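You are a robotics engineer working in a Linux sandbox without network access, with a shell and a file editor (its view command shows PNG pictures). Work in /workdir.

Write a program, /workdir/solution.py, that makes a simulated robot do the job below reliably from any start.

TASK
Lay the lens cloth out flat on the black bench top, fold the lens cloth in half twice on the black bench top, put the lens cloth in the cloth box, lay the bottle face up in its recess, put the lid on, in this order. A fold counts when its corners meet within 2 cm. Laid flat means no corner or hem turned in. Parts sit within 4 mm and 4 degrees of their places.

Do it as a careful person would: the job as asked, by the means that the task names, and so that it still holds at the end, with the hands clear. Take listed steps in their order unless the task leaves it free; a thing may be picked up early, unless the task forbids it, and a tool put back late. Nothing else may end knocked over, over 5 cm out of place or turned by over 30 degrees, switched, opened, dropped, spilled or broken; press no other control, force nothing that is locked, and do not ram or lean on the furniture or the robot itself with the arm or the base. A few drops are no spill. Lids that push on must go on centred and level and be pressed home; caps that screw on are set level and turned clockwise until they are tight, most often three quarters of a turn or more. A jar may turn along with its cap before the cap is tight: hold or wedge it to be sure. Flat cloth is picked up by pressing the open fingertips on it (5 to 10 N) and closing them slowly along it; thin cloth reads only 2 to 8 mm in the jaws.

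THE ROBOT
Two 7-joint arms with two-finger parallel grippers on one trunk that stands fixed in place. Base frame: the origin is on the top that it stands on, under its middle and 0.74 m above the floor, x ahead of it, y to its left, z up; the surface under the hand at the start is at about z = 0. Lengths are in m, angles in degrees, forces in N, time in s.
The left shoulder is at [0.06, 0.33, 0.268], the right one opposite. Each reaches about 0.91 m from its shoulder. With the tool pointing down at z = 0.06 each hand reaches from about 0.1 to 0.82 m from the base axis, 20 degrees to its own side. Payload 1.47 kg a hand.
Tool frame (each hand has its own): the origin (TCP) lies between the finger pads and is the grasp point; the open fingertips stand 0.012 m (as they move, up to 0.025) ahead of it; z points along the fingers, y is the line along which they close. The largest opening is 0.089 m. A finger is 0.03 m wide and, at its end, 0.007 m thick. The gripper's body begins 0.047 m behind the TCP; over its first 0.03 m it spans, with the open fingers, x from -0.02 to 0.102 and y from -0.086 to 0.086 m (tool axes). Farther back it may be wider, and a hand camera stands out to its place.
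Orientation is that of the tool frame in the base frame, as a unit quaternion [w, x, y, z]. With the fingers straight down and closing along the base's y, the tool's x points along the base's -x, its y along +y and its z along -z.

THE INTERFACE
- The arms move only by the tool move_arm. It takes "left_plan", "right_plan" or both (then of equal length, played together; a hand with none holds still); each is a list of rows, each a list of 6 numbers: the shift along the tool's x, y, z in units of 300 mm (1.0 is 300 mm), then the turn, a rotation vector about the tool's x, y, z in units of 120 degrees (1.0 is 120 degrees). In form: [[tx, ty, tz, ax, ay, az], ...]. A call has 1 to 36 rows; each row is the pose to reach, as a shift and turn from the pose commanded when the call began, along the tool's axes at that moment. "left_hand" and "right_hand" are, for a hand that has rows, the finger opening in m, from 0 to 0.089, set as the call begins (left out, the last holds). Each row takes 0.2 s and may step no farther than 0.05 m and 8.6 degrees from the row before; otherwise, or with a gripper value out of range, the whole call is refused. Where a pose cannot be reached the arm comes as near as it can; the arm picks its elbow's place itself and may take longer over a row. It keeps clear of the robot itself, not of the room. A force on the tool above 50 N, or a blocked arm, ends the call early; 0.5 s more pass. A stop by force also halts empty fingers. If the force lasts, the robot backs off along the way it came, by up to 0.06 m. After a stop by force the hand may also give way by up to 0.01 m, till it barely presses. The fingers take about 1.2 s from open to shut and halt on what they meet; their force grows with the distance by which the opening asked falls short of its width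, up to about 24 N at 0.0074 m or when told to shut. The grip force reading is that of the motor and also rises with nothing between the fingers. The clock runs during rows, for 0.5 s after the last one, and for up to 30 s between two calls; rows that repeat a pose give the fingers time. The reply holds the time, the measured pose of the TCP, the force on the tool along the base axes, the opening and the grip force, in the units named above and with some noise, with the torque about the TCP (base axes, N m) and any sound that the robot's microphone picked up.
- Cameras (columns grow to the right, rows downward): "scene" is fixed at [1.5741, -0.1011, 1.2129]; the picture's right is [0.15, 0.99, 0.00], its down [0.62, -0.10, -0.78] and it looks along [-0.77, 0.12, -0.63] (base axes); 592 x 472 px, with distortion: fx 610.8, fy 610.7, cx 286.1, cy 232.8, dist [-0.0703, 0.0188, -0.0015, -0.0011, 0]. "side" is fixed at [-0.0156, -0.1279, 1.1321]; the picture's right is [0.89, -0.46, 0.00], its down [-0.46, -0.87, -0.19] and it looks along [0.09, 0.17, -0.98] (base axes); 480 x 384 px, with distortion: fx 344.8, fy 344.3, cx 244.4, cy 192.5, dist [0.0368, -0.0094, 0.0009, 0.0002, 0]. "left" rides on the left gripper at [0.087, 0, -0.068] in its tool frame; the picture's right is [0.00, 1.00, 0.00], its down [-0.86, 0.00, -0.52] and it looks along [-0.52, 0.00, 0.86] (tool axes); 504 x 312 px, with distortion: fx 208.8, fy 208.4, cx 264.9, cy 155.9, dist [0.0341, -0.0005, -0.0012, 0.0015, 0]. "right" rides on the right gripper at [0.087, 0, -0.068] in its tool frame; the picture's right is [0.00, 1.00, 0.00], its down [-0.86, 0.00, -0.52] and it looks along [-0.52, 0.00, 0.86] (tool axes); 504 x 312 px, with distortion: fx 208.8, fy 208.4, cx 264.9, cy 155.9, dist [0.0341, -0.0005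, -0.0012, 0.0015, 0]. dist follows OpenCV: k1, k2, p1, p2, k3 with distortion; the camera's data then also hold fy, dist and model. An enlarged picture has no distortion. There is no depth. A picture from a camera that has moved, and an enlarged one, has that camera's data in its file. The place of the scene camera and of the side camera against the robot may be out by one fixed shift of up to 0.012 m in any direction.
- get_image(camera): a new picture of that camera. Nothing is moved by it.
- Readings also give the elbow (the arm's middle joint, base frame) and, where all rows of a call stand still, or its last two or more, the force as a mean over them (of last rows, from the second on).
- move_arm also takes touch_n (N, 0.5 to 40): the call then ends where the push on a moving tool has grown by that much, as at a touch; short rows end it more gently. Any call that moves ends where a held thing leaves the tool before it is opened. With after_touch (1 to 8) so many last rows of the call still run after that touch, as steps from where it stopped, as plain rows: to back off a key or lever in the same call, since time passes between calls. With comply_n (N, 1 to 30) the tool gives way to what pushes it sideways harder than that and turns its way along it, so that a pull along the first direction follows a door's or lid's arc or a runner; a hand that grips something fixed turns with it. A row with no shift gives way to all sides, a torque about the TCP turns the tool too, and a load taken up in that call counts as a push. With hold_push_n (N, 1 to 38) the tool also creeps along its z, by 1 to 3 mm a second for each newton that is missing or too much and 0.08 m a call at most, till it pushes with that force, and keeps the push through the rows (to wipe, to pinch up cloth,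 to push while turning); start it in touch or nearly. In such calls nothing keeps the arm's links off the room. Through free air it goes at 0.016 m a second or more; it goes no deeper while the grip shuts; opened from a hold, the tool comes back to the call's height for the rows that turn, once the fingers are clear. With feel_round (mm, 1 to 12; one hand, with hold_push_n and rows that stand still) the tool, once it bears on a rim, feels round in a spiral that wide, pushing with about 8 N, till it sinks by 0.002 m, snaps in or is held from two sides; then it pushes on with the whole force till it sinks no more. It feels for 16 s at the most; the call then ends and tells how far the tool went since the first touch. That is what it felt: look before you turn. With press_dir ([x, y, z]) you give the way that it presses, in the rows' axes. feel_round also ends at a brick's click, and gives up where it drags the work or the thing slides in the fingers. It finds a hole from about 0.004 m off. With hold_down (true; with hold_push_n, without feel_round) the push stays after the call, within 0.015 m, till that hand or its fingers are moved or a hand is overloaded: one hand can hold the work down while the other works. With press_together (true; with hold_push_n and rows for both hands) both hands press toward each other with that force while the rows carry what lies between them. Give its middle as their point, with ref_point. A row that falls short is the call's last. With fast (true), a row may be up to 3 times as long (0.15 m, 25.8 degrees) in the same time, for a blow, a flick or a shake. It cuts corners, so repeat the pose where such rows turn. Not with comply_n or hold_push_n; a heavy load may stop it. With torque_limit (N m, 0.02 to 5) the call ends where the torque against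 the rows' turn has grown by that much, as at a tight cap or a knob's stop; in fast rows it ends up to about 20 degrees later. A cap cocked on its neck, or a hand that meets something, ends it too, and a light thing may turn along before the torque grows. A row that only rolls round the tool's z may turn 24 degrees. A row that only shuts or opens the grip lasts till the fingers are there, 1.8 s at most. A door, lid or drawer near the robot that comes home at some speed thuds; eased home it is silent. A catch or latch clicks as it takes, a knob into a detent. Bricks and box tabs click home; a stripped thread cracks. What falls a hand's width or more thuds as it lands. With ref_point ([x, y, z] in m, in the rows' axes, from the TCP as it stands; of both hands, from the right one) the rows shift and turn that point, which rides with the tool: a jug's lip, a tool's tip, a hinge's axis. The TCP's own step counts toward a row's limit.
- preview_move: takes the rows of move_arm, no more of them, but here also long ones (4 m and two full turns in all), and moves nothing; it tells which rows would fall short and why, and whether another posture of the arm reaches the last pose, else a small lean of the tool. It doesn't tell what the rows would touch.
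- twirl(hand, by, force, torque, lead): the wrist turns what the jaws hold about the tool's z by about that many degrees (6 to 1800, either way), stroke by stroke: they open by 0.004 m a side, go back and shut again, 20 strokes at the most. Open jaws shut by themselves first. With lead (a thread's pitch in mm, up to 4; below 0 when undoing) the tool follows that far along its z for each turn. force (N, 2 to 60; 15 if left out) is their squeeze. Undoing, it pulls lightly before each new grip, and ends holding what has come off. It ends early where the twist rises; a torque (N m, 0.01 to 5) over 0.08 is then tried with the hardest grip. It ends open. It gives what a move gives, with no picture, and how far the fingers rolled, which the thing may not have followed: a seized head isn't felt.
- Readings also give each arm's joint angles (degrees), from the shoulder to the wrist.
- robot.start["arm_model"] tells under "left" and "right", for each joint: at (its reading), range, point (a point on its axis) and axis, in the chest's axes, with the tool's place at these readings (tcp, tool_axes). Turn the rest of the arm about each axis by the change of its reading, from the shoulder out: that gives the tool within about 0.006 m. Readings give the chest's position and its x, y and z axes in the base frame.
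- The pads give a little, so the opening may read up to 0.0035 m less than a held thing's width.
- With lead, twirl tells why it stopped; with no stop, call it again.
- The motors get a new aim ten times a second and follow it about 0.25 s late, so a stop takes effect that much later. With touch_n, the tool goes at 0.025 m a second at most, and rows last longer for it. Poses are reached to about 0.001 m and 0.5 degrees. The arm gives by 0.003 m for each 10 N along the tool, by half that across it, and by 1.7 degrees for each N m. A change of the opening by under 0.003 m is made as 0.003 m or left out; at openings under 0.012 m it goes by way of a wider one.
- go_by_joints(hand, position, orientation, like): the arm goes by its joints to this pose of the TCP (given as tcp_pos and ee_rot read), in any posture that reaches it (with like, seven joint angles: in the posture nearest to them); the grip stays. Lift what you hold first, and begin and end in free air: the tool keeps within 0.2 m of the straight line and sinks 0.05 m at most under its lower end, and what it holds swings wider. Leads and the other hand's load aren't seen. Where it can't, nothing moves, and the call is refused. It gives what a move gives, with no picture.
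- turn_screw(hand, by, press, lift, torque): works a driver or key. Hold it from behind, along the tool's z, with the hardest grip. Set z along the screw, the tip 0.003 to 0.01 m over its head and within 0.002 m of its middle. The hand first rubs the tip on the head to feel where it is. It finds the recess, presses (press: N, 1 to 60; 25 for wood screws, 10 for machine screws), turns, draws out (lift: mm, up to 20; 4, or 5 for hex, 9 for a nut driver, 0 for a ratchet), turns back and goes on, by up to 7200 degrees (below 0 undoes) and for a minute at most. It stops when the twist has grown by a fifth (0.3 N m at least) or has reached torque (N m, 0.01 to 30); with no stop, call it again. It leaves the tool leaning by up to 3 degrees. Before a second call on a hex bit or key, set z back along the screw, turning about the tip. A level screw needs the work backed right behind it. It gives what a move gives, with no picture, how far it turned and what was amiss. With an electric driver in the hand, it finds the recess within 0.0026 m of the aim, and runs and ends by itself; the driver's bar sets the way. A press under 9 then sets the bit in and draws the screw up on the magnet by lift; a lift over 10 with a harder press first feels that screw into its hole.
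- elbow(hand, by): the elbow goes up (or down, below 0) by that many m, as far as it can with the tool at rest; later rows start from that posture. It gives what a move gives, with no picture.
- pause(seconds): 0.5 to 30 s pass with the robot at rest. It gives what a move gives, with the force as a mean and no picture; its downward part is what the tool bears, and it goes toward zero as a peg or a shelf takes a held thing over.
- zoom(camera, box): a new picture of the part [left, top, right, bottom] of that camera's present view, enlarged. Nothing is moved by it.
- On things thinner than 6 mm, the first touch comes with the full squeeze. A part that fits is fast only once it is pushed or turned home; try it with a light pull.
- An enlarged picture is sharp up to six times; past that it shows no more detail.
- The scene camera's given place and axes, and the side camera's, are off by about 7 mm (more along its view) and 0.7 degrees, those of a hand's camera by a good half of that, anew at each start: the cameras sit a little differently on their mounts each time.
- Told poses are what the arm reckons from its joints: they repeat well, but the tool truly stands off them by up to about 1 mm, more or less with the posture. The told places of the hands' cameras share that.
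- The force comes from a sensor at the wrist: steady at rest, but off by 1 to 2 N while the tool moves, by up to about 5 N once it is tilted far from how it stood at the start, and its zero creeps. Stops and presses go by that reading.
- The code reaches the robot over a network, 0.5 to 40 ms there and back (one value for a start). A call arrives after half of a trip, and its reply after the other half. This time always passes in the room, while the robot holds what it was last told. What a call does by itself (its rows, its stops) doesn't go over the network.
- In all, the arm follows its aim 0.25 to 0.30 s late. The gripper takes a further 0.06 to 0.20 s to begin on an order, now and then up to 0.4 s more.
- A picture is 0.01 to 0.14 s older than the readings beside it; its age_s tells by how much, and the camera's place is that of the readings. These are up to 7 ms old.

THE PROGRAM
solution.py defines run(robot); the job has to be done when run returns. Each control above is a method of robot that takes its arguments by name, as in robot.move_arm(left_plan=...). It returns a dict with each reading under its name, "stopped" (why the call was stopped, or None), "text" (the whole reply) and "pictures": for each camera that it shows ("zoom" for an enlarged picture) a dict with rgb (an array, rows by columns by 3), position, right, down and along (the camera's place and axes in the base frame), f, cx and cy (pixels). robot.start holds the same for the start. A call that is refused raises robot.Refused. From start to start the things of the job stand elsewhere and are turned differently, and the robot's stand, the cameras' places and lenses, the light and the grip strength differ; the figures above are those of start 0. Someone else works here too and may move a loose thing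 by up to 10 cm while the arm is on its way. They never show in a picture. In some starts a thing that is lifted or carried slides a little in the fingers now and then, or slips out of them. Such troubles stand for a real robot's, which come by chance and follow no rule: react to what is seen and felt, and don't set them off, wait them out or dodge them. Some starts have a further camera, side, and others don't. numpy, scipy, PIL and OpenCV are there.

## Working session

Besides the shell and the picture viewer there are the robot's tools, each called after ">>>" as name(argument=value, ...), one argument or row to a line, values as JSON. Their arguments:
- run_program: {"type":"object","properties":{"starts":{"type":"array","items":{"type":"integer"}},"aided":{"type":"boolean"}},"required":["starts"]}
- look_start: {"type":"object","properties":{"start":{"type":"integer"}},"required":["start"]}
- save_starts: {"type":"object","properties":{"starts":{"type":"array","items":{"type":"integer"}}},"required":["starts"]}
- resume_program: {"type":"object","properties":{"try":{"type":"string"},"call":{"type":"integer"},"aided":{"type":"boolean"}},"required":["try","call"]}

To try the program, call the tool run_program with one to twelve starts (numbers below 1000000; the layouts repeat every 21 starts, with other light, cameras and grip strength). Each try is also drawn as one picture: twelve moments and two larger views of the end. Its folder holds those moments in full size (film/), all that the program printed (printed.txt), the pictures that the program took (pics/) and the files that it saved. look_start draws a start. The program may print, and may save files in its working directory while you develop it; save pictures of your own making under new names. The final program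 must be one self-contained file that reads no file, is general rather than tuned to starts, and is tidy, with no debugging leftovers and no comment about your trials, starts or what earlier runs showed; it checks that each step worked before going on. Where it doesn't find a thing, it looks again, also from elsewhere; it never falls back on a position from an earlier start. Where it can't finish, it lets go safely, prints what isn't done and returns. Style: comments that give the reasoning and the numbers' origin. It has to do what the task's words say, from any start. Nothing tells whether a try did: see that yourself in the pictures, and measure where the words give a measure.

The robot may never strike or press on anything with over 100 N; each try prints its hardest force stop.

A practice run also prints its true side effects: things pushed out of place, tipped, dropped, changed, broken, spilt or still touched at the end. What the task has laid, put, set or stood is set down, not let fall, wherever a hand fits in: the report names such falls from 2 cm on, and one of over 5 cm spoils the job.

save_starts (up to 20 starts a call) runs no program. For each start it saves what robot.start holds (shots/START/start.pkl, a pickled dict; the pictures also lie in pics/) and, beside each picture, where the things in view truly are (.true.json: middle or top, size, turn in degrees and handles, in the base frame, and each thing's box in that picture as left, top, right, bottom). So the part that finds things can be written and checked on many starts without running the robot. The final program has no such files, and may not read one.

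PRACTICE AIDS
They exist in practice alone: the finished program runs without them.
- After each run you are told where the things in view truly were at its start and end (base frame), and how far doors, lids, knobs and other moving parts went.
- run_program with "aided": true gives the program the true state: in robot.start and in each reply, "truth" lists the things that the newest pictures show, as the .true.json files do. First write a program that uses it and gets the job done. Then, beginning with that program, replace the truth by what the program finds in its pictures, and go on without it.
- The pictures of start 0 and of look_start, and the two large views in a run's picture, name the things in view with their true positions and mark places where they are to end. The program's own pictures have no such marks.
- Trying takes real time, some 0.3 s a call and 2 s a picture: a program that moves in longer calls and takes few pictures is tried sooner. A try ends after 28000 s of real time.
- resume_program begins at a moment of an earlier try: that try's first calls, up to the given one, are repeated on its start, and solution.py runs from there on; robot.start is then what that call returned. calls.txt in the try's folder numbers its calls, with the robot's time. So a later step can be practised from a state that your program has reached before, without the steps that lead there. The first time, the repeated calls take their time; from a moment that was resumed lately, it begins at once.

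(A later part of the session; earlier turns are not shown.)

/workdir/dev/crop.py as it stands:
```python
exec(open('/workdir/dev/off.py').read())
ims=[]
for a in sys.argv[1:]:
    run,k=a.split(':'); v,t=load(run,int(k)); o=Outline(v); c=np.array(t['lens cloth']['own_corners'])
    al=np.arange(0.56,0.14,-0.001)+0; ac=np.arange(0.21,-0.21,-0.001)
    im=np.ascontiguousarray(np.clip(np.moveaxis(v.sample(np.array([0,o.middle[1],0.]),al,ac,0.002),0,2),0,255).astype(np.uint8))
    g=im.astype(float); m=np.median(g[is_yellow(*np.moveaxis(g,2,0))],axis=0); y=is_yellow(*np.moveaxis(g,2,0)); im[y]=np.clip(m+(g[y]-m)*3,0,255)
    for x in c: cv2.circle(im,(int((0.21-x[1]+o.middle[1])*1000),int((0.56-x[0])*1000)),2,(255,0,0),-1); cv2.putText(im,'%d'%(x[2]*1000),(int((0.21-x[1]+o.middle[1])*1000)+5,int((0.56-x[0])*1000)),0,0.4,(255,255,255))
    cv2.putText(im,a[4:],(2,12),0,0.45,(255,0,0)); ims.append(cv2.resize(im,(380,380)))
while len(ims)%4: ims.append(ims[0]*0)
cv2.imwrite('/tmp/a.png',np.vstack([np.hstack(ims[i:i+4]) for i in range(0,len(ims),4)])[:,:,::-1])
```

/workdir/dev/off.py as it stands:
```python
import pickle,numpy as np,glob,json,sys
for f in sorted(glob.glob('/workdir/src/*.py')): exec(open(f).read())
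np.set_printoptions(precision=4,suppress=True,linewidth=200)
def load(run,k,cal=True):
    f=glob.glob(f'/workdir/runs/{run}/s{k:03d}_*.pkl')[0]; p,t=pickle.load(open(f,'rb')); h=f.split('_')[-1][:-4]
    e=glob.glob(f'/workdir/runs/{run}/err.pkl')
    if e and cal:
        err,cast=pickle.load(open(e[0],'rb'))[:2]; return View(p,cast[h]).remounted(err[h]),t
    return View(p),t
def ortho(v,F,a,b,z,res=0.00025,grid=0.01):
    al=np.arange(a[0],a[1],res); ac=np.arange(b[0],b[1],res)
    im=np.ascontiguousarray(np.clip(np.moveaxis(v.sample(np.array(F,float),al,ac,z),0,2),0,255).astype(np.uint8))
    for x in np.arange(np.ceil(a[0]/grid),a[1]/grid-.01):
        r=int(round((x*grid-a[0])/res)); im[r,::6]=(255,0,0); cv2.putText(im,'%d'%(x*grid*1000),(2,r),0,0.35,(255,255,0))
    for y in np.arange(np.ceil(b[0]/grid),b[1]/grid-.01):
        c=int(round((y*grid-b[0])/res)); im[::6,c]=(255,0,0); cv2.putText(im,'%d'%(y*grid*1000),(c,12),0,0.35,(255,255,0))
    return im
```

View /tmp/a.png

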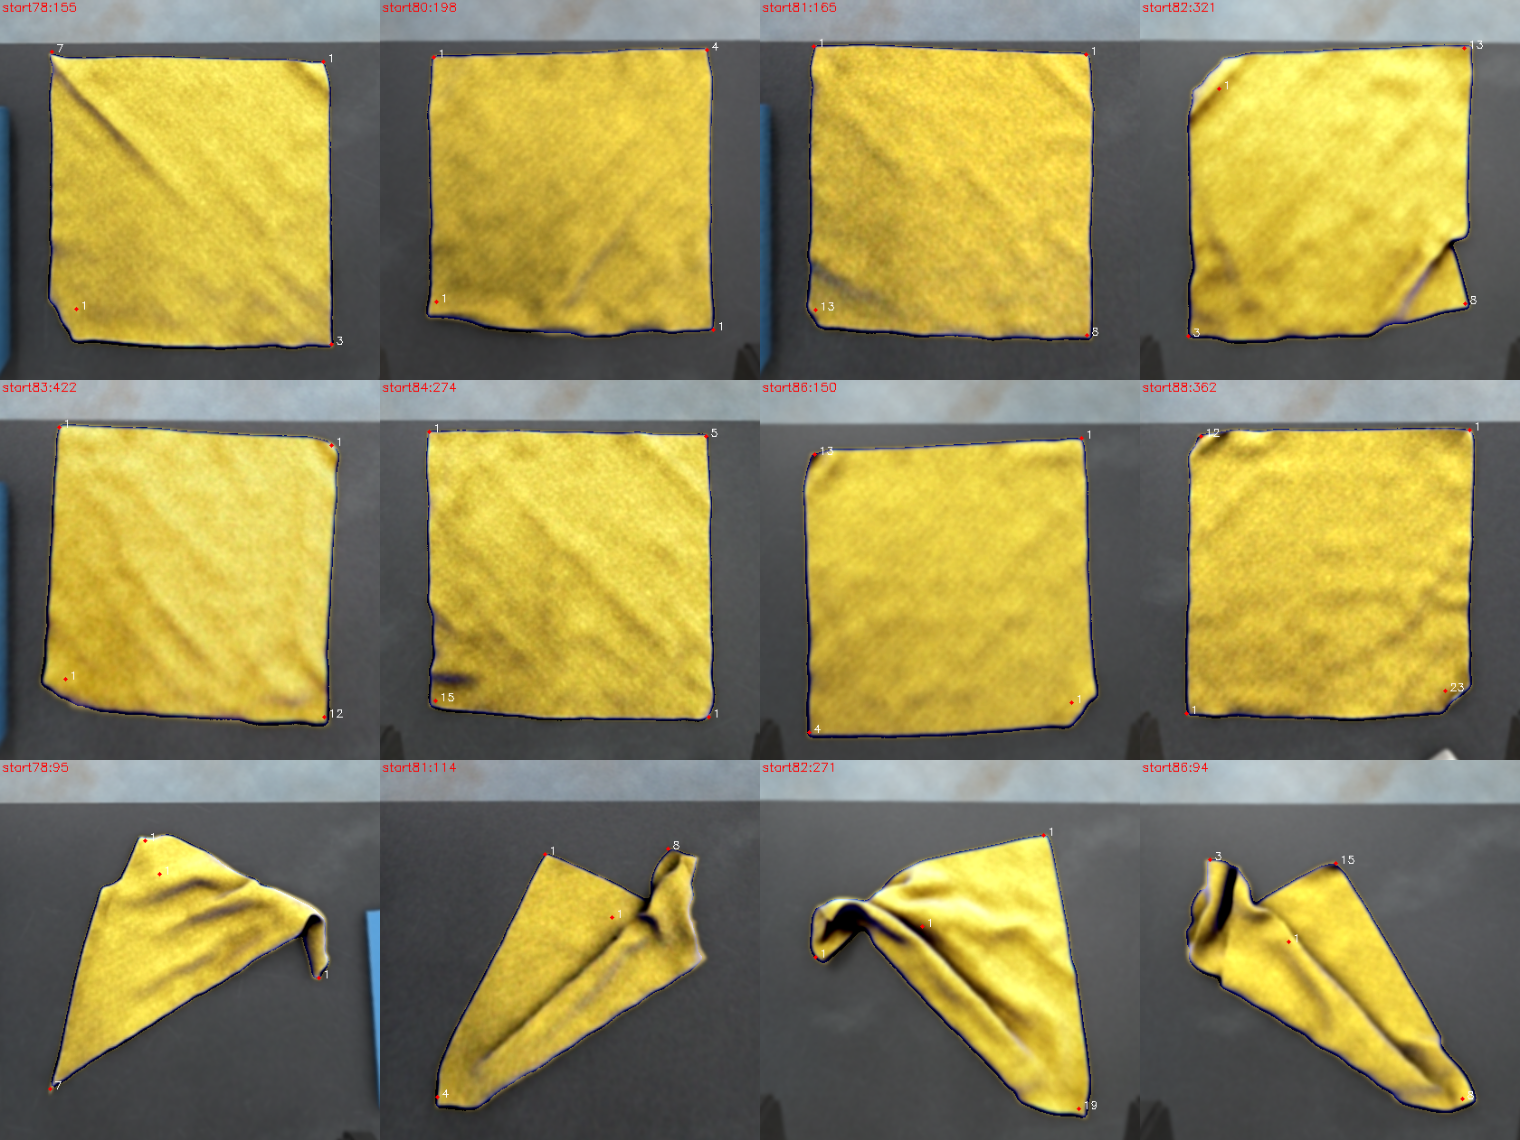

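```bash
cd /workdir && for s in 79 80 81 82 84 85 88 89; do echo "== $s"; grep -A5 "TRUE miss" runs/065_start$s/log.txt | tr -d '\n' | sed 's/PRINT TRUE/\nTRUE/g; s/  */ /g; s/--//g; s/0\.//g' | cut -c1-230; echo; done; python3 dev/crop.py 065_start81:700 065_start81:729 065_start82:490 065_start82:518 065_start85:493 065_start85:521 065_start89:583 065_start89:611 2>&1 | tail -1; grep -h STATE runs/065_start8[1259]/log.txt | awk '$3<0.6 && $3>0.45' | tr '\n' ' '
```

```text
== 79

TRUE miss 005[[502 009 008] [501 013 009] [189 019 009] [19 014 007]]PRINT fold [ 346 -06 179.593] 0063 [1. 9. 5. 2.] [ 8. - 4. 5.]
TRUE miss 014[[497 019 014] [492 022 013] [498 02 001] [496 018 003]]PRINT fold [ 424 -058 91.645] 0042 [3. 2. 5. 4.] [5. 6. 6. 5.]
TRUE miss 013[[423 456 014] [417 458 015] [423 463 005] [423 456 006]]PRINT fold [ 337 39 174.589] 0036 [3. 4. 2. 1.] [2. 1. 1. 1.]

== 80

TRUE miss 008[[183 018 002] [188 015 001] [5 008 001] [497 015 002]]PRINT fold [ 343 -059 381] 006 [9. 3. 1. 1.] [5. 4. 8. 1.]
TRUE miss 009[[495 022 001] [491 021 003] [497 023 004] [49 027 007]]PRINT fold [ 421 -054 92.41 ] 006 [4. 2. 7. 9.] [ 5. 5. 1 7.]
TRUE miss 009[[428 552 005] [425 546 007] [432 547 008] [424 55 012]]PRINT fold [ 342 484 171.248] 0033 [2. 4. 5. 2.] [2. 1. 4. 2.]

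== 81

TRUE miss 024[[ 505 -03 001] [ 487 -041 013] [ 193 -029 025] [ 194 -041 013]]PRINT fold [ 343 -104 179.5 ] 0052 [ 1. 6. 3.] [5. 2. 8. 3.]
TRUE miss 031[[ 497 -019 015] [ 476 -033 021] [ 497 -023 001] [ 494 -029 004]]PRINT fold [ 422 -101 92.386] 0022 [3. 2. 4. 3.] [3. 4. 7. 4.]
TRUE miss 035[[423 254 016] [399 24 024] [42 26 005] [42 25 008]]PRINT fold [ 338 183 87.499] 0052 [1. 2. 3. 2.] [-2. 1.  ]

== 82

TRUE miss 027[[ 188 017 01 ] [ 203 -003 001] [ 505 013 001] [ 499 018 001]]PRINT fold [ 344 -062 179.754] 004 [  7. 3.] [7. 3. 7. 2.]
TRUE miss 019[[499 035 001] [489 025 013] [498 032 015] [49 039 015]]PRINT fold [ 427 -047 92.985] 0062 [3. 2. 2. 8.] [6. 2. 8. 2.]
TRUE miss 016[[414 47 005] [412 462 014] [419 456 011] [407 463 014]]PRINT fold [339 388 1.589] 0031 [1. 1. 4. 1.] [ 1. 2. -1. -5.]

== 84

TRUE miss 011[[185 011 006] [193 016 011] [505 016 003] [498 014 001]]PRINT fold [ 345 -059 179.772] 0043 [  3. 6.] [ 5. 2. 7. -]
TRUE miss 011[[493 026 001] [489 032 001] [495 035 007] [491 033 003]]PRINT fold [ 419 -046 91.881] 0038 [2. 2. 5. 1.] [5. 7. 6. 2.]
TRUE miss 010[[417 552 006] [414 561 005] [417 556 012] [414 556 008]]PRINT fold [ 332 484 86.363] 0038 [1. 3. 5. 1.] [ 4. 4. - 2.]

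== 85

TRUE miss 025[[188 014 001] [479  001] [501 011 001] [194 018 001]]PRINT fold [ 346 -064 178.699] 0088 [  14. 4. 8.] [ 7. -5. 5. 3.]

== 88

TRUE miss 007[[505 012 009] [193 015 001] [188 017 006] [501 012 01 ]]PRINT fold [ 345 -061 004] 0054 [7. 4. 1. ] [7. 4. 4. 3.]
TRUE miss 013[[498 026 006] [492 019 004] [496 017 001] [491 024 011]]PRINT fold [ 42 -057 91.201] 007 [3. 3. 9. 3.] [ 7. 7. 1 3.]
TRUE miss 016[[41 618 014] [407 615 009] [411 615 005] [401 613 017]]PRINT fold [ 335 534 93.106] 0024 [2. 2. 1. 2.] [3. 1. 1. 1.]

== 89

TRUE miss 026[[ 503 017 007] [ 489 -005 005] [ 187 016 001] [ 197 014 016]]PRINT fold [ 347 -058 179.944] 0036 [  2. 5.] [9. 2. 3. 2.]
TRUE miss 024[[487 041 016] [482 033 01 ] [497 023 003] [481 035 001]]PRINT fold [ 415 -04 91.902] 0048 [2. 2. 7. 4.] [5. 6. 8. 4.]
TRUE miss 024[[413 449 019] [409 445 015] [426 438 008] [407 453 007]]PRINT fold [ 336 373 178.089] 0111 [ 2. 5. 13. 1.] [ 1. 4. 16. 3.]

IndexError: list index out of range
STATE 374 0.54 STATE 448 0.57 STATE 525 0.59 STATE 730 0.51 STATE 271 0.51 STATE 519 0.5 STATE 152 0.5 STATE 162 0.57 STATE 317 0.54 STATE 522 0.5 STATE 526 0.5 STATE 578 0.54 STATE 188 0.46 STATE 612 0.51 STATE 811 0.46 
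```

```bash
cd /workdir && wc -l src/*.py && cat src/10_geometry.py src/20_arm.py
```

```text
   126 src/10_geometry.py
   404 src/20_arm.py
   321 src/30_sight.py
    77 src/40_cloth.py
   227 src/50_rigid.py
   544 src/60_job.py
   220 src/70_fold.py
    15 src/80_run.py
  1934 total
import copy
from collections import Counter, namedtuple
from contextlib import contextmanager, suppress
from itertools import islice, permutations, product

import cv2
import numpy as np
from scipy.ndimage import gaussian_filter1d, minimum_filter1d
from scipy.optimize import least_squares
from scipy.spatial.transform import Rotation as Rot

HANDS = ("left", "right")
SIDE = {"left": 1, "right": -1}
TIPS_DOWN = 0.026  # how far the ends of the shut fingers stand ahead of the TCP


class Trouble(Exception):
    """A step did not go as meant; the caller looks again and starts it anew."""


class Barred(Trouble):
    """An arm cannot go that way; it has touched nothing."""


class Slip(Trouble):
    """A held thing has left the fingers."""


class Unsafe(Exception):
    """Going on might do harm."""


# ----------------------------------------------------------------- geometry
def unit(v):
    v = np.asarray(v, float)
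    return v / max(np.linalg.norm(v), 1e-12)


def dist(a, b):
    return float(np.linalg.norm(np.subtract(a, b)))


def towards(deg):
    return np.array([np.cos(np.radians(deg)), np.sin(np.radians(deg))])


def bearing(v):
    return float(np.degrees(np.arctan2(v[1], v[0])))


def wrap(deg, period=360):
    return (deg + period / 2) % period - period / 2


def left_of(v):
    return np.array([-v[1], v[0]])


def other(hand):
    return "left" if hand == "right" else "right"


def pose(xy, z, yaw=0.0, lean=(0.0, 0.0)):
    """A hand pose [x, y, z, yaw, lean x, lean y]. The fingers point down, the camera
    (tool +x) stands out towards yaw, and the wrist leans by |lean| degrees along lean.
    Unlike quaternions these numbers can be blended without crossing the wrist's stop."""
    return np.array([xy[0], xy[1], z, yaw, lean[0], lean[1]], float)


def tilts(leans):
    """The rotation that makes an upright hand lean so; for one lean or an array of them."""
    return Rot.from_rotvec(leans @ np.array([[0, 1, 0], [-1, 0, 0]]), degrees=True)


def rotation(q):
    return tilts(q[4:]) * Rot.from_euler("xz", [180, q[3]], degrees=True)


def pose_of(position, rot):
    up = -rot.apply([0, 0, 1])
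    lean = unit(up[:2]) * np.degrees(np.arctan2(np.hypot(up[0], up[1]), up[2]))
    upright = tilts(-lean) * rot
    return np.r_[position, bearing(upright.apply([1, 0, 0])), lean]


def tip_pose(xy, z, yaw, lean=(0.0, 0.0)):
    """The pose that puts the ends of the shut fingers there."""
    q = pose(xy, z, yaw, lean)
    q[:3] -= rotation(q).apply([0, 0, TIPS_DOWN])
    return q


def raised(q, z):
    return np.r_[q[:2], z, q[3:]]


def shifted(q, by):
    return np.r_[q[:2] + by, q[2:]]


def moved(q, old, new):
    """The pose q, taken along with a thing from one frame (x, y, yaw) to another."""
    turn = new[2] - old[2]
    spin = np.c_[towards(turn), towards(turn + 90)]
    return np.r_[new[:2] + spin @ (q[:2] - old[:2]), q[2], q[3] + turn, spin @ q[4:]]


def outside(points, frame, length, width, rounding=0.0):
    """How far points lie outside a rectangle with that frame (x, y, yaw); below 0 inside."""
    local = np.abs((points - frame[:2]) @ np.c_[towards(frame[2]), towards(frame[2] + 90)])
    over = local - np.array([length, width]) / 2 + rounding
    return np.linalg.norm(np.maximum(over, 0), axis=1) + np.minimum(over.max(axis=1), 0) - rounding


def corners_of(frame, length, width):
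    along, across = towards(frame[2]) * length / 2, towards(frame[2] + 90) * width / 2
    return frame[:2] + np.array([along + across, -along + across, -along - across, along - across])


def apart(frame, size, other_frame, other_size):
    """How far the edge of one rectangle stays outside another."""
    ring = corners_of(frame, *size[:2])
    edge = np.vstack([np.linspace(ring[i - 1], ring[i], 15) for i in range(4)])
    return outside(edge, other_frame, *other_size[:2]).min()


# --------------------------------------------------------------------- arms
# The wall stands right behind the bench, whose back edge is at x = -0.18; the robot's
# pole stands on the origin.
WALL_X = -0.17
BENCH_FRONT = 0.515
POLE_RADIUS = 0.04
ARM_GAP = 0.012
COLUMN_BERTH = 0.2  # nearer to the other arm's column a hand gets caught under its shoulder
# The hand as balls (x, y, z, radius in the tool frame): fingers, linkage, body, wrist, camera.
HAND_BALLS = np.array([[0, 0, 0, .03], [0, .04, -.055, .035], [0, -.04, -.055, .035],
                       [0, 0, -.10, .058], [0, 0, -.17, .048], [0, 0, -.247, .052],
                       [.087, 0, -.068, .028]])
CAMERA = np.array([0.087, 0, -0.068])  # the hand camera in the tool frame, and its right, down, along
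CAMERA_AXES = np.array([[0, 1, 0], [-0.857, 0, -0.516], [-0.516, 0, 0.857]])
# How far the upper arm may lean back, in degrees. The first that clears the wall is used.
BACK_LIMITS = (28, 20, 40, 12, 4)
LEANS = np.array([(x, y) for x in range(-42, 43, 3) for y in range(-42, 43, 3) if np.hypot(x, y) <= 42], float)
PARK = {h: pose((0.42, 0.45 * SIDE[h]), 0.26) for h in HANDS}


def touch_height(q, opening):
    """The TCP's height at which the lowest corner of a fingertip meets the bench."""
    corners = [[x, y * (opening / 2 + 0.005), 0.026] for x in (-0.012, 0.012) for y in (-1, 1)]
    return -rotation(q).apply(corners)[:, 2].min()


def gap_between(a, b):
    """The least gap between two sets of balls."""
    return (np.linalg.norm(a[:, None, :3] - b[None, :, :3], axis=2) - a[:, None, 3] - b[None, :, 3]).min()


class Arm:
    """One arm's kinematics. The controller keeps the arms neither off the wall nor safely
    off each other, so every move is played through on this model first."""

    def __init__(self, hand, model, chest):
        self.hand = hand
        self.at = np.array(model["at"])
        self.limits = np.array(model["range"])
        self.points = np.array(model["point"]) + chest
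        self.axes = np.array([unit(a) for a in model["axis"]])
        self.tcp = np.array(model["tcp"]) + chest
        self.tool = np.array(model["tool_axes"]).T
        self.shoulder = self.points[0]
        self.upper = dist(self.points[3], self.points[1])
        self.fore = dist(self.points[4], self.points[3])
        self.hand_length = (self.tcp - self.points[5]) @ self.tool[:, 2]
        self.wrist_offset = dist(self.tcp - self.hand_length * self.tool[:, 2], self.points[5])
        # the elbow joint sits beside the upper arm's axis, by this angle
        self.elbow_skew = np.degrees(np.arctan2(dist(self.points[3], self.points[2]),
                                                dist(self.points[2], self.points[1])))

    def forward(self, joints):
        turns = Rot.from_rotvec(self.axes * np.radians(joints - self.at)[:, None]).as_matrix()
        rot, shift, points, axes = np.eye(3), np.zeros(3), [], []
        for point, axis, turn in zip(self.points, self.axes, turns):
            points.append(rot @ point + shift)
            axes.append(rot @ axis)
            shift = shift + rot @ (point - turn @ point)
            rot = rot @ turn
        return rot @ self.tcp + shift, rot @ self.tool, np.array(points), np.array(axes)

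    def follow(self, joints, q):
        """The joints after a short step to q: the controller takes the least joint motion."""
        goal = rotation(q).as_matrix()
        for _ in range(3):
            tcp, rot, points, axes = self.forward(joints)
            miss = np.r_[q[:3] - tcp, Rot.from_matrix(goal @ rot.T).as_rotvec()]
            jac = np.vstack([np.cross(axes, tcp - points).T, axes.T])
            joints = joints + np.degrees(jac.T @ np.linalg.solve(jac @ jac.T + 1e-5 * np.eye(6), miss))
        return joints

    def posture(self, q):
        """The joints for q with the elbow up and the wrist unwound."""
        joints = np.array([-SIDE[self.hand] * self.heading(q), -10, 0, 115, 0, 70, 0])
        tcp, rot = self.forward(joints)[:2]
        start, goal = pose_of(tcp, Rot.from_matrix(rot)), np.r_[q[:3], self.yaw_near(q, q[3]), q[4:]]
        start[3] = self.yaw_near(start, start[3])
        for t in np.linspace(0.2, 1, 5):
            joints = self.follow(joints, start + (goal - start) * t)
        return joints

    def balls(self, joints):
        """Column, upper arm, elbow housings, forearm and hand, as balls."""
        tcp, rot, points, axes = self.forward(joints)
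        top, elbow, wrist = points[2], points[3], points[4]
        arm = ([np.r_[self.shoulder - [0, 0, z], .07] for z in (0, .08, .16, .24)]
               + [np.r_[self.shoulder + (top - self.shoulder) * t, .06] for t in (.33, .67, 1)]
               + [np.r_[elbow + side * axes[3], .055] for side in (-.06, .06)]
               + [np.r_[elbow + (wrist - elbow) * t, .06] for t in (.2, .4, .6, .8, 1)])
        return np.vstack([arm, np.c_[tcp + HAND_BALLS[:, :3] @ rot.T, HAND_BALLS[:, 3]]])

    def room(self, joints):
        """The arm's gap to the wall and the pole, the hand's to the arm's own column, and the
        wrist's and the camera's to the bench."""
        balls = self.balls(joints)
        gaps = np.minimum(balls[:, 0] - WALL_X, np.hypot(balls[:, 0], balls[:, 1]) - POLE_RADIUS) - balls[:, 3]
        above = np.hypot(np.maximum(balls[-3:, 0] - BENCH_FRONT, 0), np.maximum(balls[-3:, 2], 0)) - balls[-3:, 3]
        return min(gaps.min(), gap_between(balls[:4], balls[-len(HAND_BALLS):]), above.min())

    def heading(self, xy):
        return bearing(np.asarray(xy)[:2] - self.shoulder[:2])

    def radius(self, xy):
        return dist(np.asarray(xy)[:2], self.shoulder[:2])

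    def yaw_near(self, xy, yaw, period=360):
        """The wrist is at mid-range with the camera pointing away from the shoulder."""
        return self.heading(xy) + wrap(yaw - self.heading(xy), period)

    def strain(self, tcp, leans, back_limit=BACK_LIMITS[0]):
        """How far the arm is from an easy posture with each of these leans (0: easy): it must
        be neither stretched, nor folded shut (the elbow's stop is at a span of 0.134), nor
        lean far back, unless it faces sideways, where the wall is not behind it."""
        up = tilts(leans).apply([0, 0, 1])
        flange = tcp + self.hand_length * up - self.shoulder
        out = flange * [1, 1, 0]
        across = out - np.sum(up * out, axis=1)[:, None] * up
        wrist = flange - self.wrist_offset * across / np.linalg.norm(across, axis=1)[:, None]
        span = np.linalg.norm(wrist, axis=1)
        ahead = np.sum(wrist * out, axis=1) / np.linalg.norm(out, axis=1)
        opening = np.arccos(np.clip((self.upper ** 2 + span ** 2 - self.fore ** 2) / (2 * self.upper * span), -1, 1))
        back = np.degrees(np.arctan2(wrist[:, 2], ahead) + opening) - 90 + self.elbow_skew
        back -= 0.5 * np.maximum(np.abs(np.degrees(np.arctan2(out[:, 1], out[:, 0]))) - 40, 0)
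        return (np.maximum(span - (self.upper + self.fore - 0.022), 0) + np.maximum(0.146 - span, 0)
                + np.maximum(back - back_limit, 0) * 0.005)

    def eased(self, q, back_limit=BACK_LIMITS[0]):
        """q with the least further lean, to or from the shoulder, that makes it an easy pose."""
        extra = np.array(sorted(np.arange(-50, 50.5, 0.5), key=abs))
        leans = q[4:] + extra[:, None] * towards(self.heading(q))
        return np.r_[q[:4], leans[np.argmin(self.strain(q[:3], leans, back_limit))]]


class Arms:
    """Checked motion of both arms."""

    def __init__(self, robot):
        self.robot = robot
        self.now = robot.start
        chest = np.array(robot.start["chest position"])
        self.arm = {h: Arm(h, robot.start["arm_model"][h], chest) for h in HANDS}
        self.things = {}  # {thing: frame} of what the hands must keep clear of
        self.shut = dict.fromkeys(HANDS, False)
        self.rehearsing = False
        self.knocks = 0

    def can(self, action, *args):
        """Whether all moves of that action are free. It is played on the model alone."""
        before = self.now, self.rehearsing
        self.rehearsing = True
        try:
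            action(*args)
            return True
        except Trouble:
            return False
        finally:
            self.now, self.rehearsing = before

    @contextmanager
    def working_on(self, *things):
        """Lets the hands come close to these things."""
        frames = {thing: self.things.pop(thing) for thing in things}
        try:
            yield frames
        finally:
            self.things.update(frames)

    def _imagine(self, joints):
        self.now = dict(self.now)
        for h, angles in joints.items():
            tcp, rot = self.arm[h].forward(angles)[:2]
            self.now.update({h + "_tcp_pos": tcp, h + "_joint angles": angles,
                             h + "_ee_rot": np.roll(Rot.from_matrix(rot).as_quat(), 1)})

    def frame(self, hand):
        w, x, y, z = self.now[hand + "_ee_rot"]
        return np.array(self.now[hand + "_tcp_pos"]), Rot.from_quat([x, y, z, w])

    def at(self, hand):
        q = pose_of(*self.frame(hand))
        q[3] = self.arm[hand].yaw_near(q, q[3])
        return q

    def joints(self, hand):
        return np.array(self.now[hand + "_joint angles"], float)

    def opening(self, hand):
        return self.now[hand + "_gripper_width"]

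    def _rows(self, ways, step, turn, back_limit):
        """Poses, one per row, along the straight ways of one or both hands, in step."""
        fine = {h: [self.at(h)] for h in ways}
        for leg in zip(*ways.values()):
            goals = {h: np.r_[q[:3], self.arm[h].yaw_near(q, q[3]), q[4:]] for h, q in zip(ways, leg)}
            starts = {h: fine[h][-1] for h in ways}
            count = max(max(dist(goals[h][:3], starts[h][:3]) / step, dist(goals[h][3:], starts[h][3:]) / turn)
                        for h in ways)
            count = max(1, int(np.ceil(count)))
            for h in ways:
                fine[h] += [starts[h] + (goals[h] - starts[h]) * (i + 1) / count for i in range(count)]
        if back_limit is None:
            return {h: fine[h][1:] for h in ways}
        fine = {h: fine[h][:1] + [self.arm[h].eased(q, back_limit) for q in fine[h][1:]] for h in ways}
        rows = {h: [] for h in ways}
        for i in range(1, len(next(iter(fine.values())))):
            parts = max(1, int(np.ceil(max(dist(fine[h][i][3:], fine[h][i - 1][3:]) for h in ways) / turn - 1e-6)))
            for h in ways:
                rows[h] += [fine[h][i - 1] + (fine[h][i] - fine[h][i - 1]) * (k + 1) / parts for k in range(parts)]
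        return rows

    def gap(self, joints):
        """The gap between the arms with these joints; an arm that is not named stays as it is."""
        return gap_between(*(self.arm[h].balls(joints[h] if h in joints else self.joints(h)) for h in HANDS))

    def room(self, hand, joints):
        """The arm's gap to all that stands about."""
        balls = self.arm[hand].balls(joints)[-len(HAND_BALLS):]
        gaps = [np.hypot(np.maximum(outside(balls[:, :2], frame, *thing.size[:2]), 0),
                         np.maximum(balls[:, 2] - thing.size[2], 0)) - balls[:, 3] for thing, frame in self.things.items()]
        return np.r_[(self.arm[hand].room(joints), *gaps)].min()

    def _objection(self, course):
        """What speaks against this course ({hand: joints} for each moment), or None. A move out
        of a tight place is fine as long as it makes nothing worse."""
        slack = 0 if self.rehearsing else 1  # a rehearsal is stricter, since the arms follow the model only roughly
        least_gap = min(ARM_GAP + 0.004 * (1 - slack), self.gap({}) - 0.002)
        least_room = {h: min(0.004 * (1 - slack), self.room(h, self.joints(h)) - 0.003) for h in HANDS}
        for joints in course:
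            for h, angles in joints.items():
                arm = self.arm[h]
                if (angles < arm.limits[:, 0] - 3 * slack).any() or (angles > arm.limits[:, 1] + 3 * slack).any():
                    return f"the {h} arm cannot reach that way"
                if self.room(h, angles) < least_room[h]:
                    return f"the {h} arm has no room that way"
            if self.gap(joints) < least_gap:
                return "the arms would meet"
        return None

    def _course(self, rows):
        joints = {h: self.joints(h) for h in rows}
        for row in zip(*rows.values()):
            joints = {h: self.arm[h].follow(joints[h], q) for h, q in zip(rows, row)}
            yield joints

    def _halt(self, reason):
        """An unasked stop is a mishap; several mean that the room is not as it is thought to be."""
        self.knocks += 1
        raise (Trouble if self.knocks < 4 else Unsafe)(reason)

    def _play(self, rows, options, patience=2):
        plans = {}
        for h in rows:
            origin, rot = self.frame(h)
            plans[h + "_plan"] = [[*(rot.inv().apply(q[:3] - origin) / 0.3),
                                   *((rot.inv() * rotation(q)).as_rotvec(degrees=True) / 120)] for q in rows[h]]
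        try:
            self.now = self.robot.move_arm(**plans, **options)
        except self.robot.Refused as refusal:
            raise Barred(str(refusal)) from None
        stopped = self.now["stopped"]
        if stopped and "held thing" in stopped:
            if self.shut["left" if "left hand" in stopped else "right"] or not patience:
                raise Slip(stopped)
            # Open fingers that spring back from the bench are taken for a loss: the move goes on.
            misses = [np.abs(np.array(rows[h]) - self.at(h)) @ [1, 1, 1, .005, .005, .005] for h in rows]
            return self._play({h: r[np.argmin(sum(misses)):] for h, r in rows.items()}, options, patience - 1)
        if stopped and "as much as was asked" not in stopped:
            self._halt(stopped)
        if not stopped and "out of reach" in self.now["text"]:
            for h in rows:
                if dist(self.at(h)[:3], rows[h][-1][:3]) > 0.008:
                    raise Barred(f"the {h} hand fell short of its goal")
        return bool(stopped)

    def move(self, ways, grip=None, step=0.045, fast=False, exact=False, rest=0, **options):
        """Moves the hands through their waypoints ({hand: pose or list of poses}).
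        exact: no lean is added to spare the arm. rest: so many further rows stand still at the
        end. Returns whether a touch that was asked for ended the move."""
        ways = {h: np.atleast_2d(way) for h, way in ways.items()}
        # a row may step 0.05 m and 8.6 degrees, a fast row three times that
        step, turn = (0.10, 20) if fast else (step, 7.5)
        for back_limit in (None,) if exact else BACK_LIMITS:
            rows = self._rows(ways, step, turn, back_limit)
            course = list(self._course(rows))
            objection = self._objection(course)
            if objection is None:
                break
        else:
            raise Barred(objection)
        if self.rehearsing:
            self._imagine(course[-1])
            return False
        rows = {h: r + r[-1:] * rest for h, r in rows.items()}
        if fast:
            options["fast"] = True
        if grip is not None:
            options.update({h + "_hand": grip for h in ways})
            self.shut.update(dict.fromkeys(ways, grip == 0))
        for first in range(0, len(next(iter(rows.values()))), 36):
            if self._play({h: r[first:first + 36] for h, r in rows.items()}, options):
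                return True
        return False

    def grip(self, hands, opening, **options):
        self.move({h: self.at(h) for h in hands}, grip=opening, exact=True, **options)

    def rise(self, hands, z, **options):
        if any(self.at(h)[2] < z - 0.003 for h in hands):
            self.move({h: raised(self.at(h), max(z, self.at(h)[2])) for h in hands}, **options)

    def hop(self, hand, q):
        """Takes a free hand to q by its joints. That swings it round its shoulder, and undoes the
        drift of elbow and wrist that straight moves bring. If the direct way is barred, it goes by
        way of a pose farther out."""
        self.rise([hand], 0.10, fast=True)
        arm, goal = self.arm[hand], self.arm[hand].posture(q)
        detours = [pose(arm.shoulder[:2] + 0.36 * towards(heading), z, heading)
                   for heading in sorted((-65, -35, 0, 35, 65), key=lambda h: abs(h - arm.heading(q))) for z in (0.16, 0.3)]
        objection, refusals = None, 0
        for way in [[]] + [[detour] for detour in detours]:
            stops = [self.joints(hand)] + [arm.posture(via) for via in way] + [goal]
            course = np.vstack([np.linspace(a, b, 2 + int(np.abs(b - a).max() / 8))[1:] for a, b in zip(stops, stops[1:])])
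            if min(arm.forward(joints)[0][2] for joints in course) < min(q[2], 0.10) - 0.015:
                continue
            objection = self._objection({hand: joints} for joints in course)
            if objection is None:
                objection = self._by_joints(hand, way + [q], stops[1:])
                if objection is None:
                    return
                refusals += 1
                if refusals == 2:
                    break
        raise Barred(objection or f"the {hand} hand would sweep the bench")

    def _by_joints(self, hand, way, postures):
        """Returns the controller's objection, if it has one."""
        if self.rehearsing:
            return self._imagine({hand: postures[-1]})
        for q, joints in zip(way, postures):
            x, y, z, w = rotation(q).as_quat()
            try:
                self.now = self.robot.go_by_joints(hand=hand, position=list(q[:3]), orientation=[w, x, y, z], like=list(joints))
            except self.robot.Refused as refusal:
                return str(refusal)
            if self.now["stopped"]:
                self._halt(self.now["stopped"])
        return None

    def elbow_up(self, hand):
        """Where the upper arm has drifted back towards the wall, brings it upright with the hand at rest."""
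        _, tilt, twist = self.joints(hand)[:3]
        if tilt > -20 or abs(twist) < 10:
            return
        if abs(twist) > 80:
            raise Trouble(f"the {hand} elbow would go round the wrong way")
        if self.rehearsing:
            self._imagine({hand: self.arm[hand].posture(self.at(hand))})
        else:
            self.now = self.robot.elbow(hand=hand, by=0.1)

    def park(self, *hands):
        for hand in hands:
            if dist(self.at(hand)[:3], PARK[hand][:3]) > 0.02:
                self.hop(hand, PARK[hand])

    def suits(self, hand, q, margin=0.008):
        """Whether that pose is easy for the arm and leaves it room."""
        arm = self.arm[hand]
        if arm.strain(q[:3], q[None, 4:])[0] > 0 or abs(wrap(q[3] - arm.heading(q))) > 150:
            return False
        if self.arm[other(hand)].radius(q) < COLUMN_BERTH:
            return False
        joints = arm.posture(q)
        return self.room(hand, joints) > margin and self.gap({hand: joints}) > ARM_GAP + margin

    def _cheapest(self, hand, poses, costs):
        easy = np.flatnonzero(self.arm[hand].strain(poses[:, :3], poses[:, 4:]) == 0)
        for i in easy[np.argsort(costs[easy])][:300]:
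            if self.suits(hand, poses[i]):
                return poses[i]
        raise Barred(f"the {hand} hand has no room at {np.round(poses[:, :2].mean(axis=0), 2)}")

    def grasp_pose(self, hand, xy, yaw):
        """A pose with the fingertips on the bench at xy. If the hand has to lean, it does so mainly
        about the line of closing, so that both fingertips stay at one height."""
        poses = np.array([tip_pose(xy, -0.003, self.arm[hand].yaw_near(xy, yaw), lean) for lean in LEANS])
        return self._cheapest(hand, poses, np.hypot(LEANS @ towards(yaw), 4 * LEANS @ towards(yaw + 90)))

    def view_pose(self, hand, xy, height, yaws):
        """A pose whose camera, at that height, looks steeply down at xy. The fingers fill the
        picture's lower part, so xy is put 9 degrees above its middle: 22 off the tool's axis."""
        poses, costs = [], []
        leans = LEANS[(LEANS % 6 == 0).all(axis=1)]
        for rank, yaw in enumerate(yaws):
            rots = tilts(leans) * rotation(pose(xy, 0, yaw))
            rays = rots.apply([-np.sin(np.radians(22)), 0, np.cos(np.radians(22))])
            tcps = np.r_[xy, 0] + rays * height / rays[:, 2:] - rots.apply(CAMERA)
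            slant = np.degrees(np.arccos(-rays[:, 2]))
            poses.append(np.c_[tcps, np.full(len(leans), yaw), leans][slant < 55])
            costs.append((slant + 0.7 * np.linalg.norm(leans, axis=1) + 4 * rank)[slant < 55])
        return self._cheapest(hand, np.vstack(poses), np.concatenate(costs))
```

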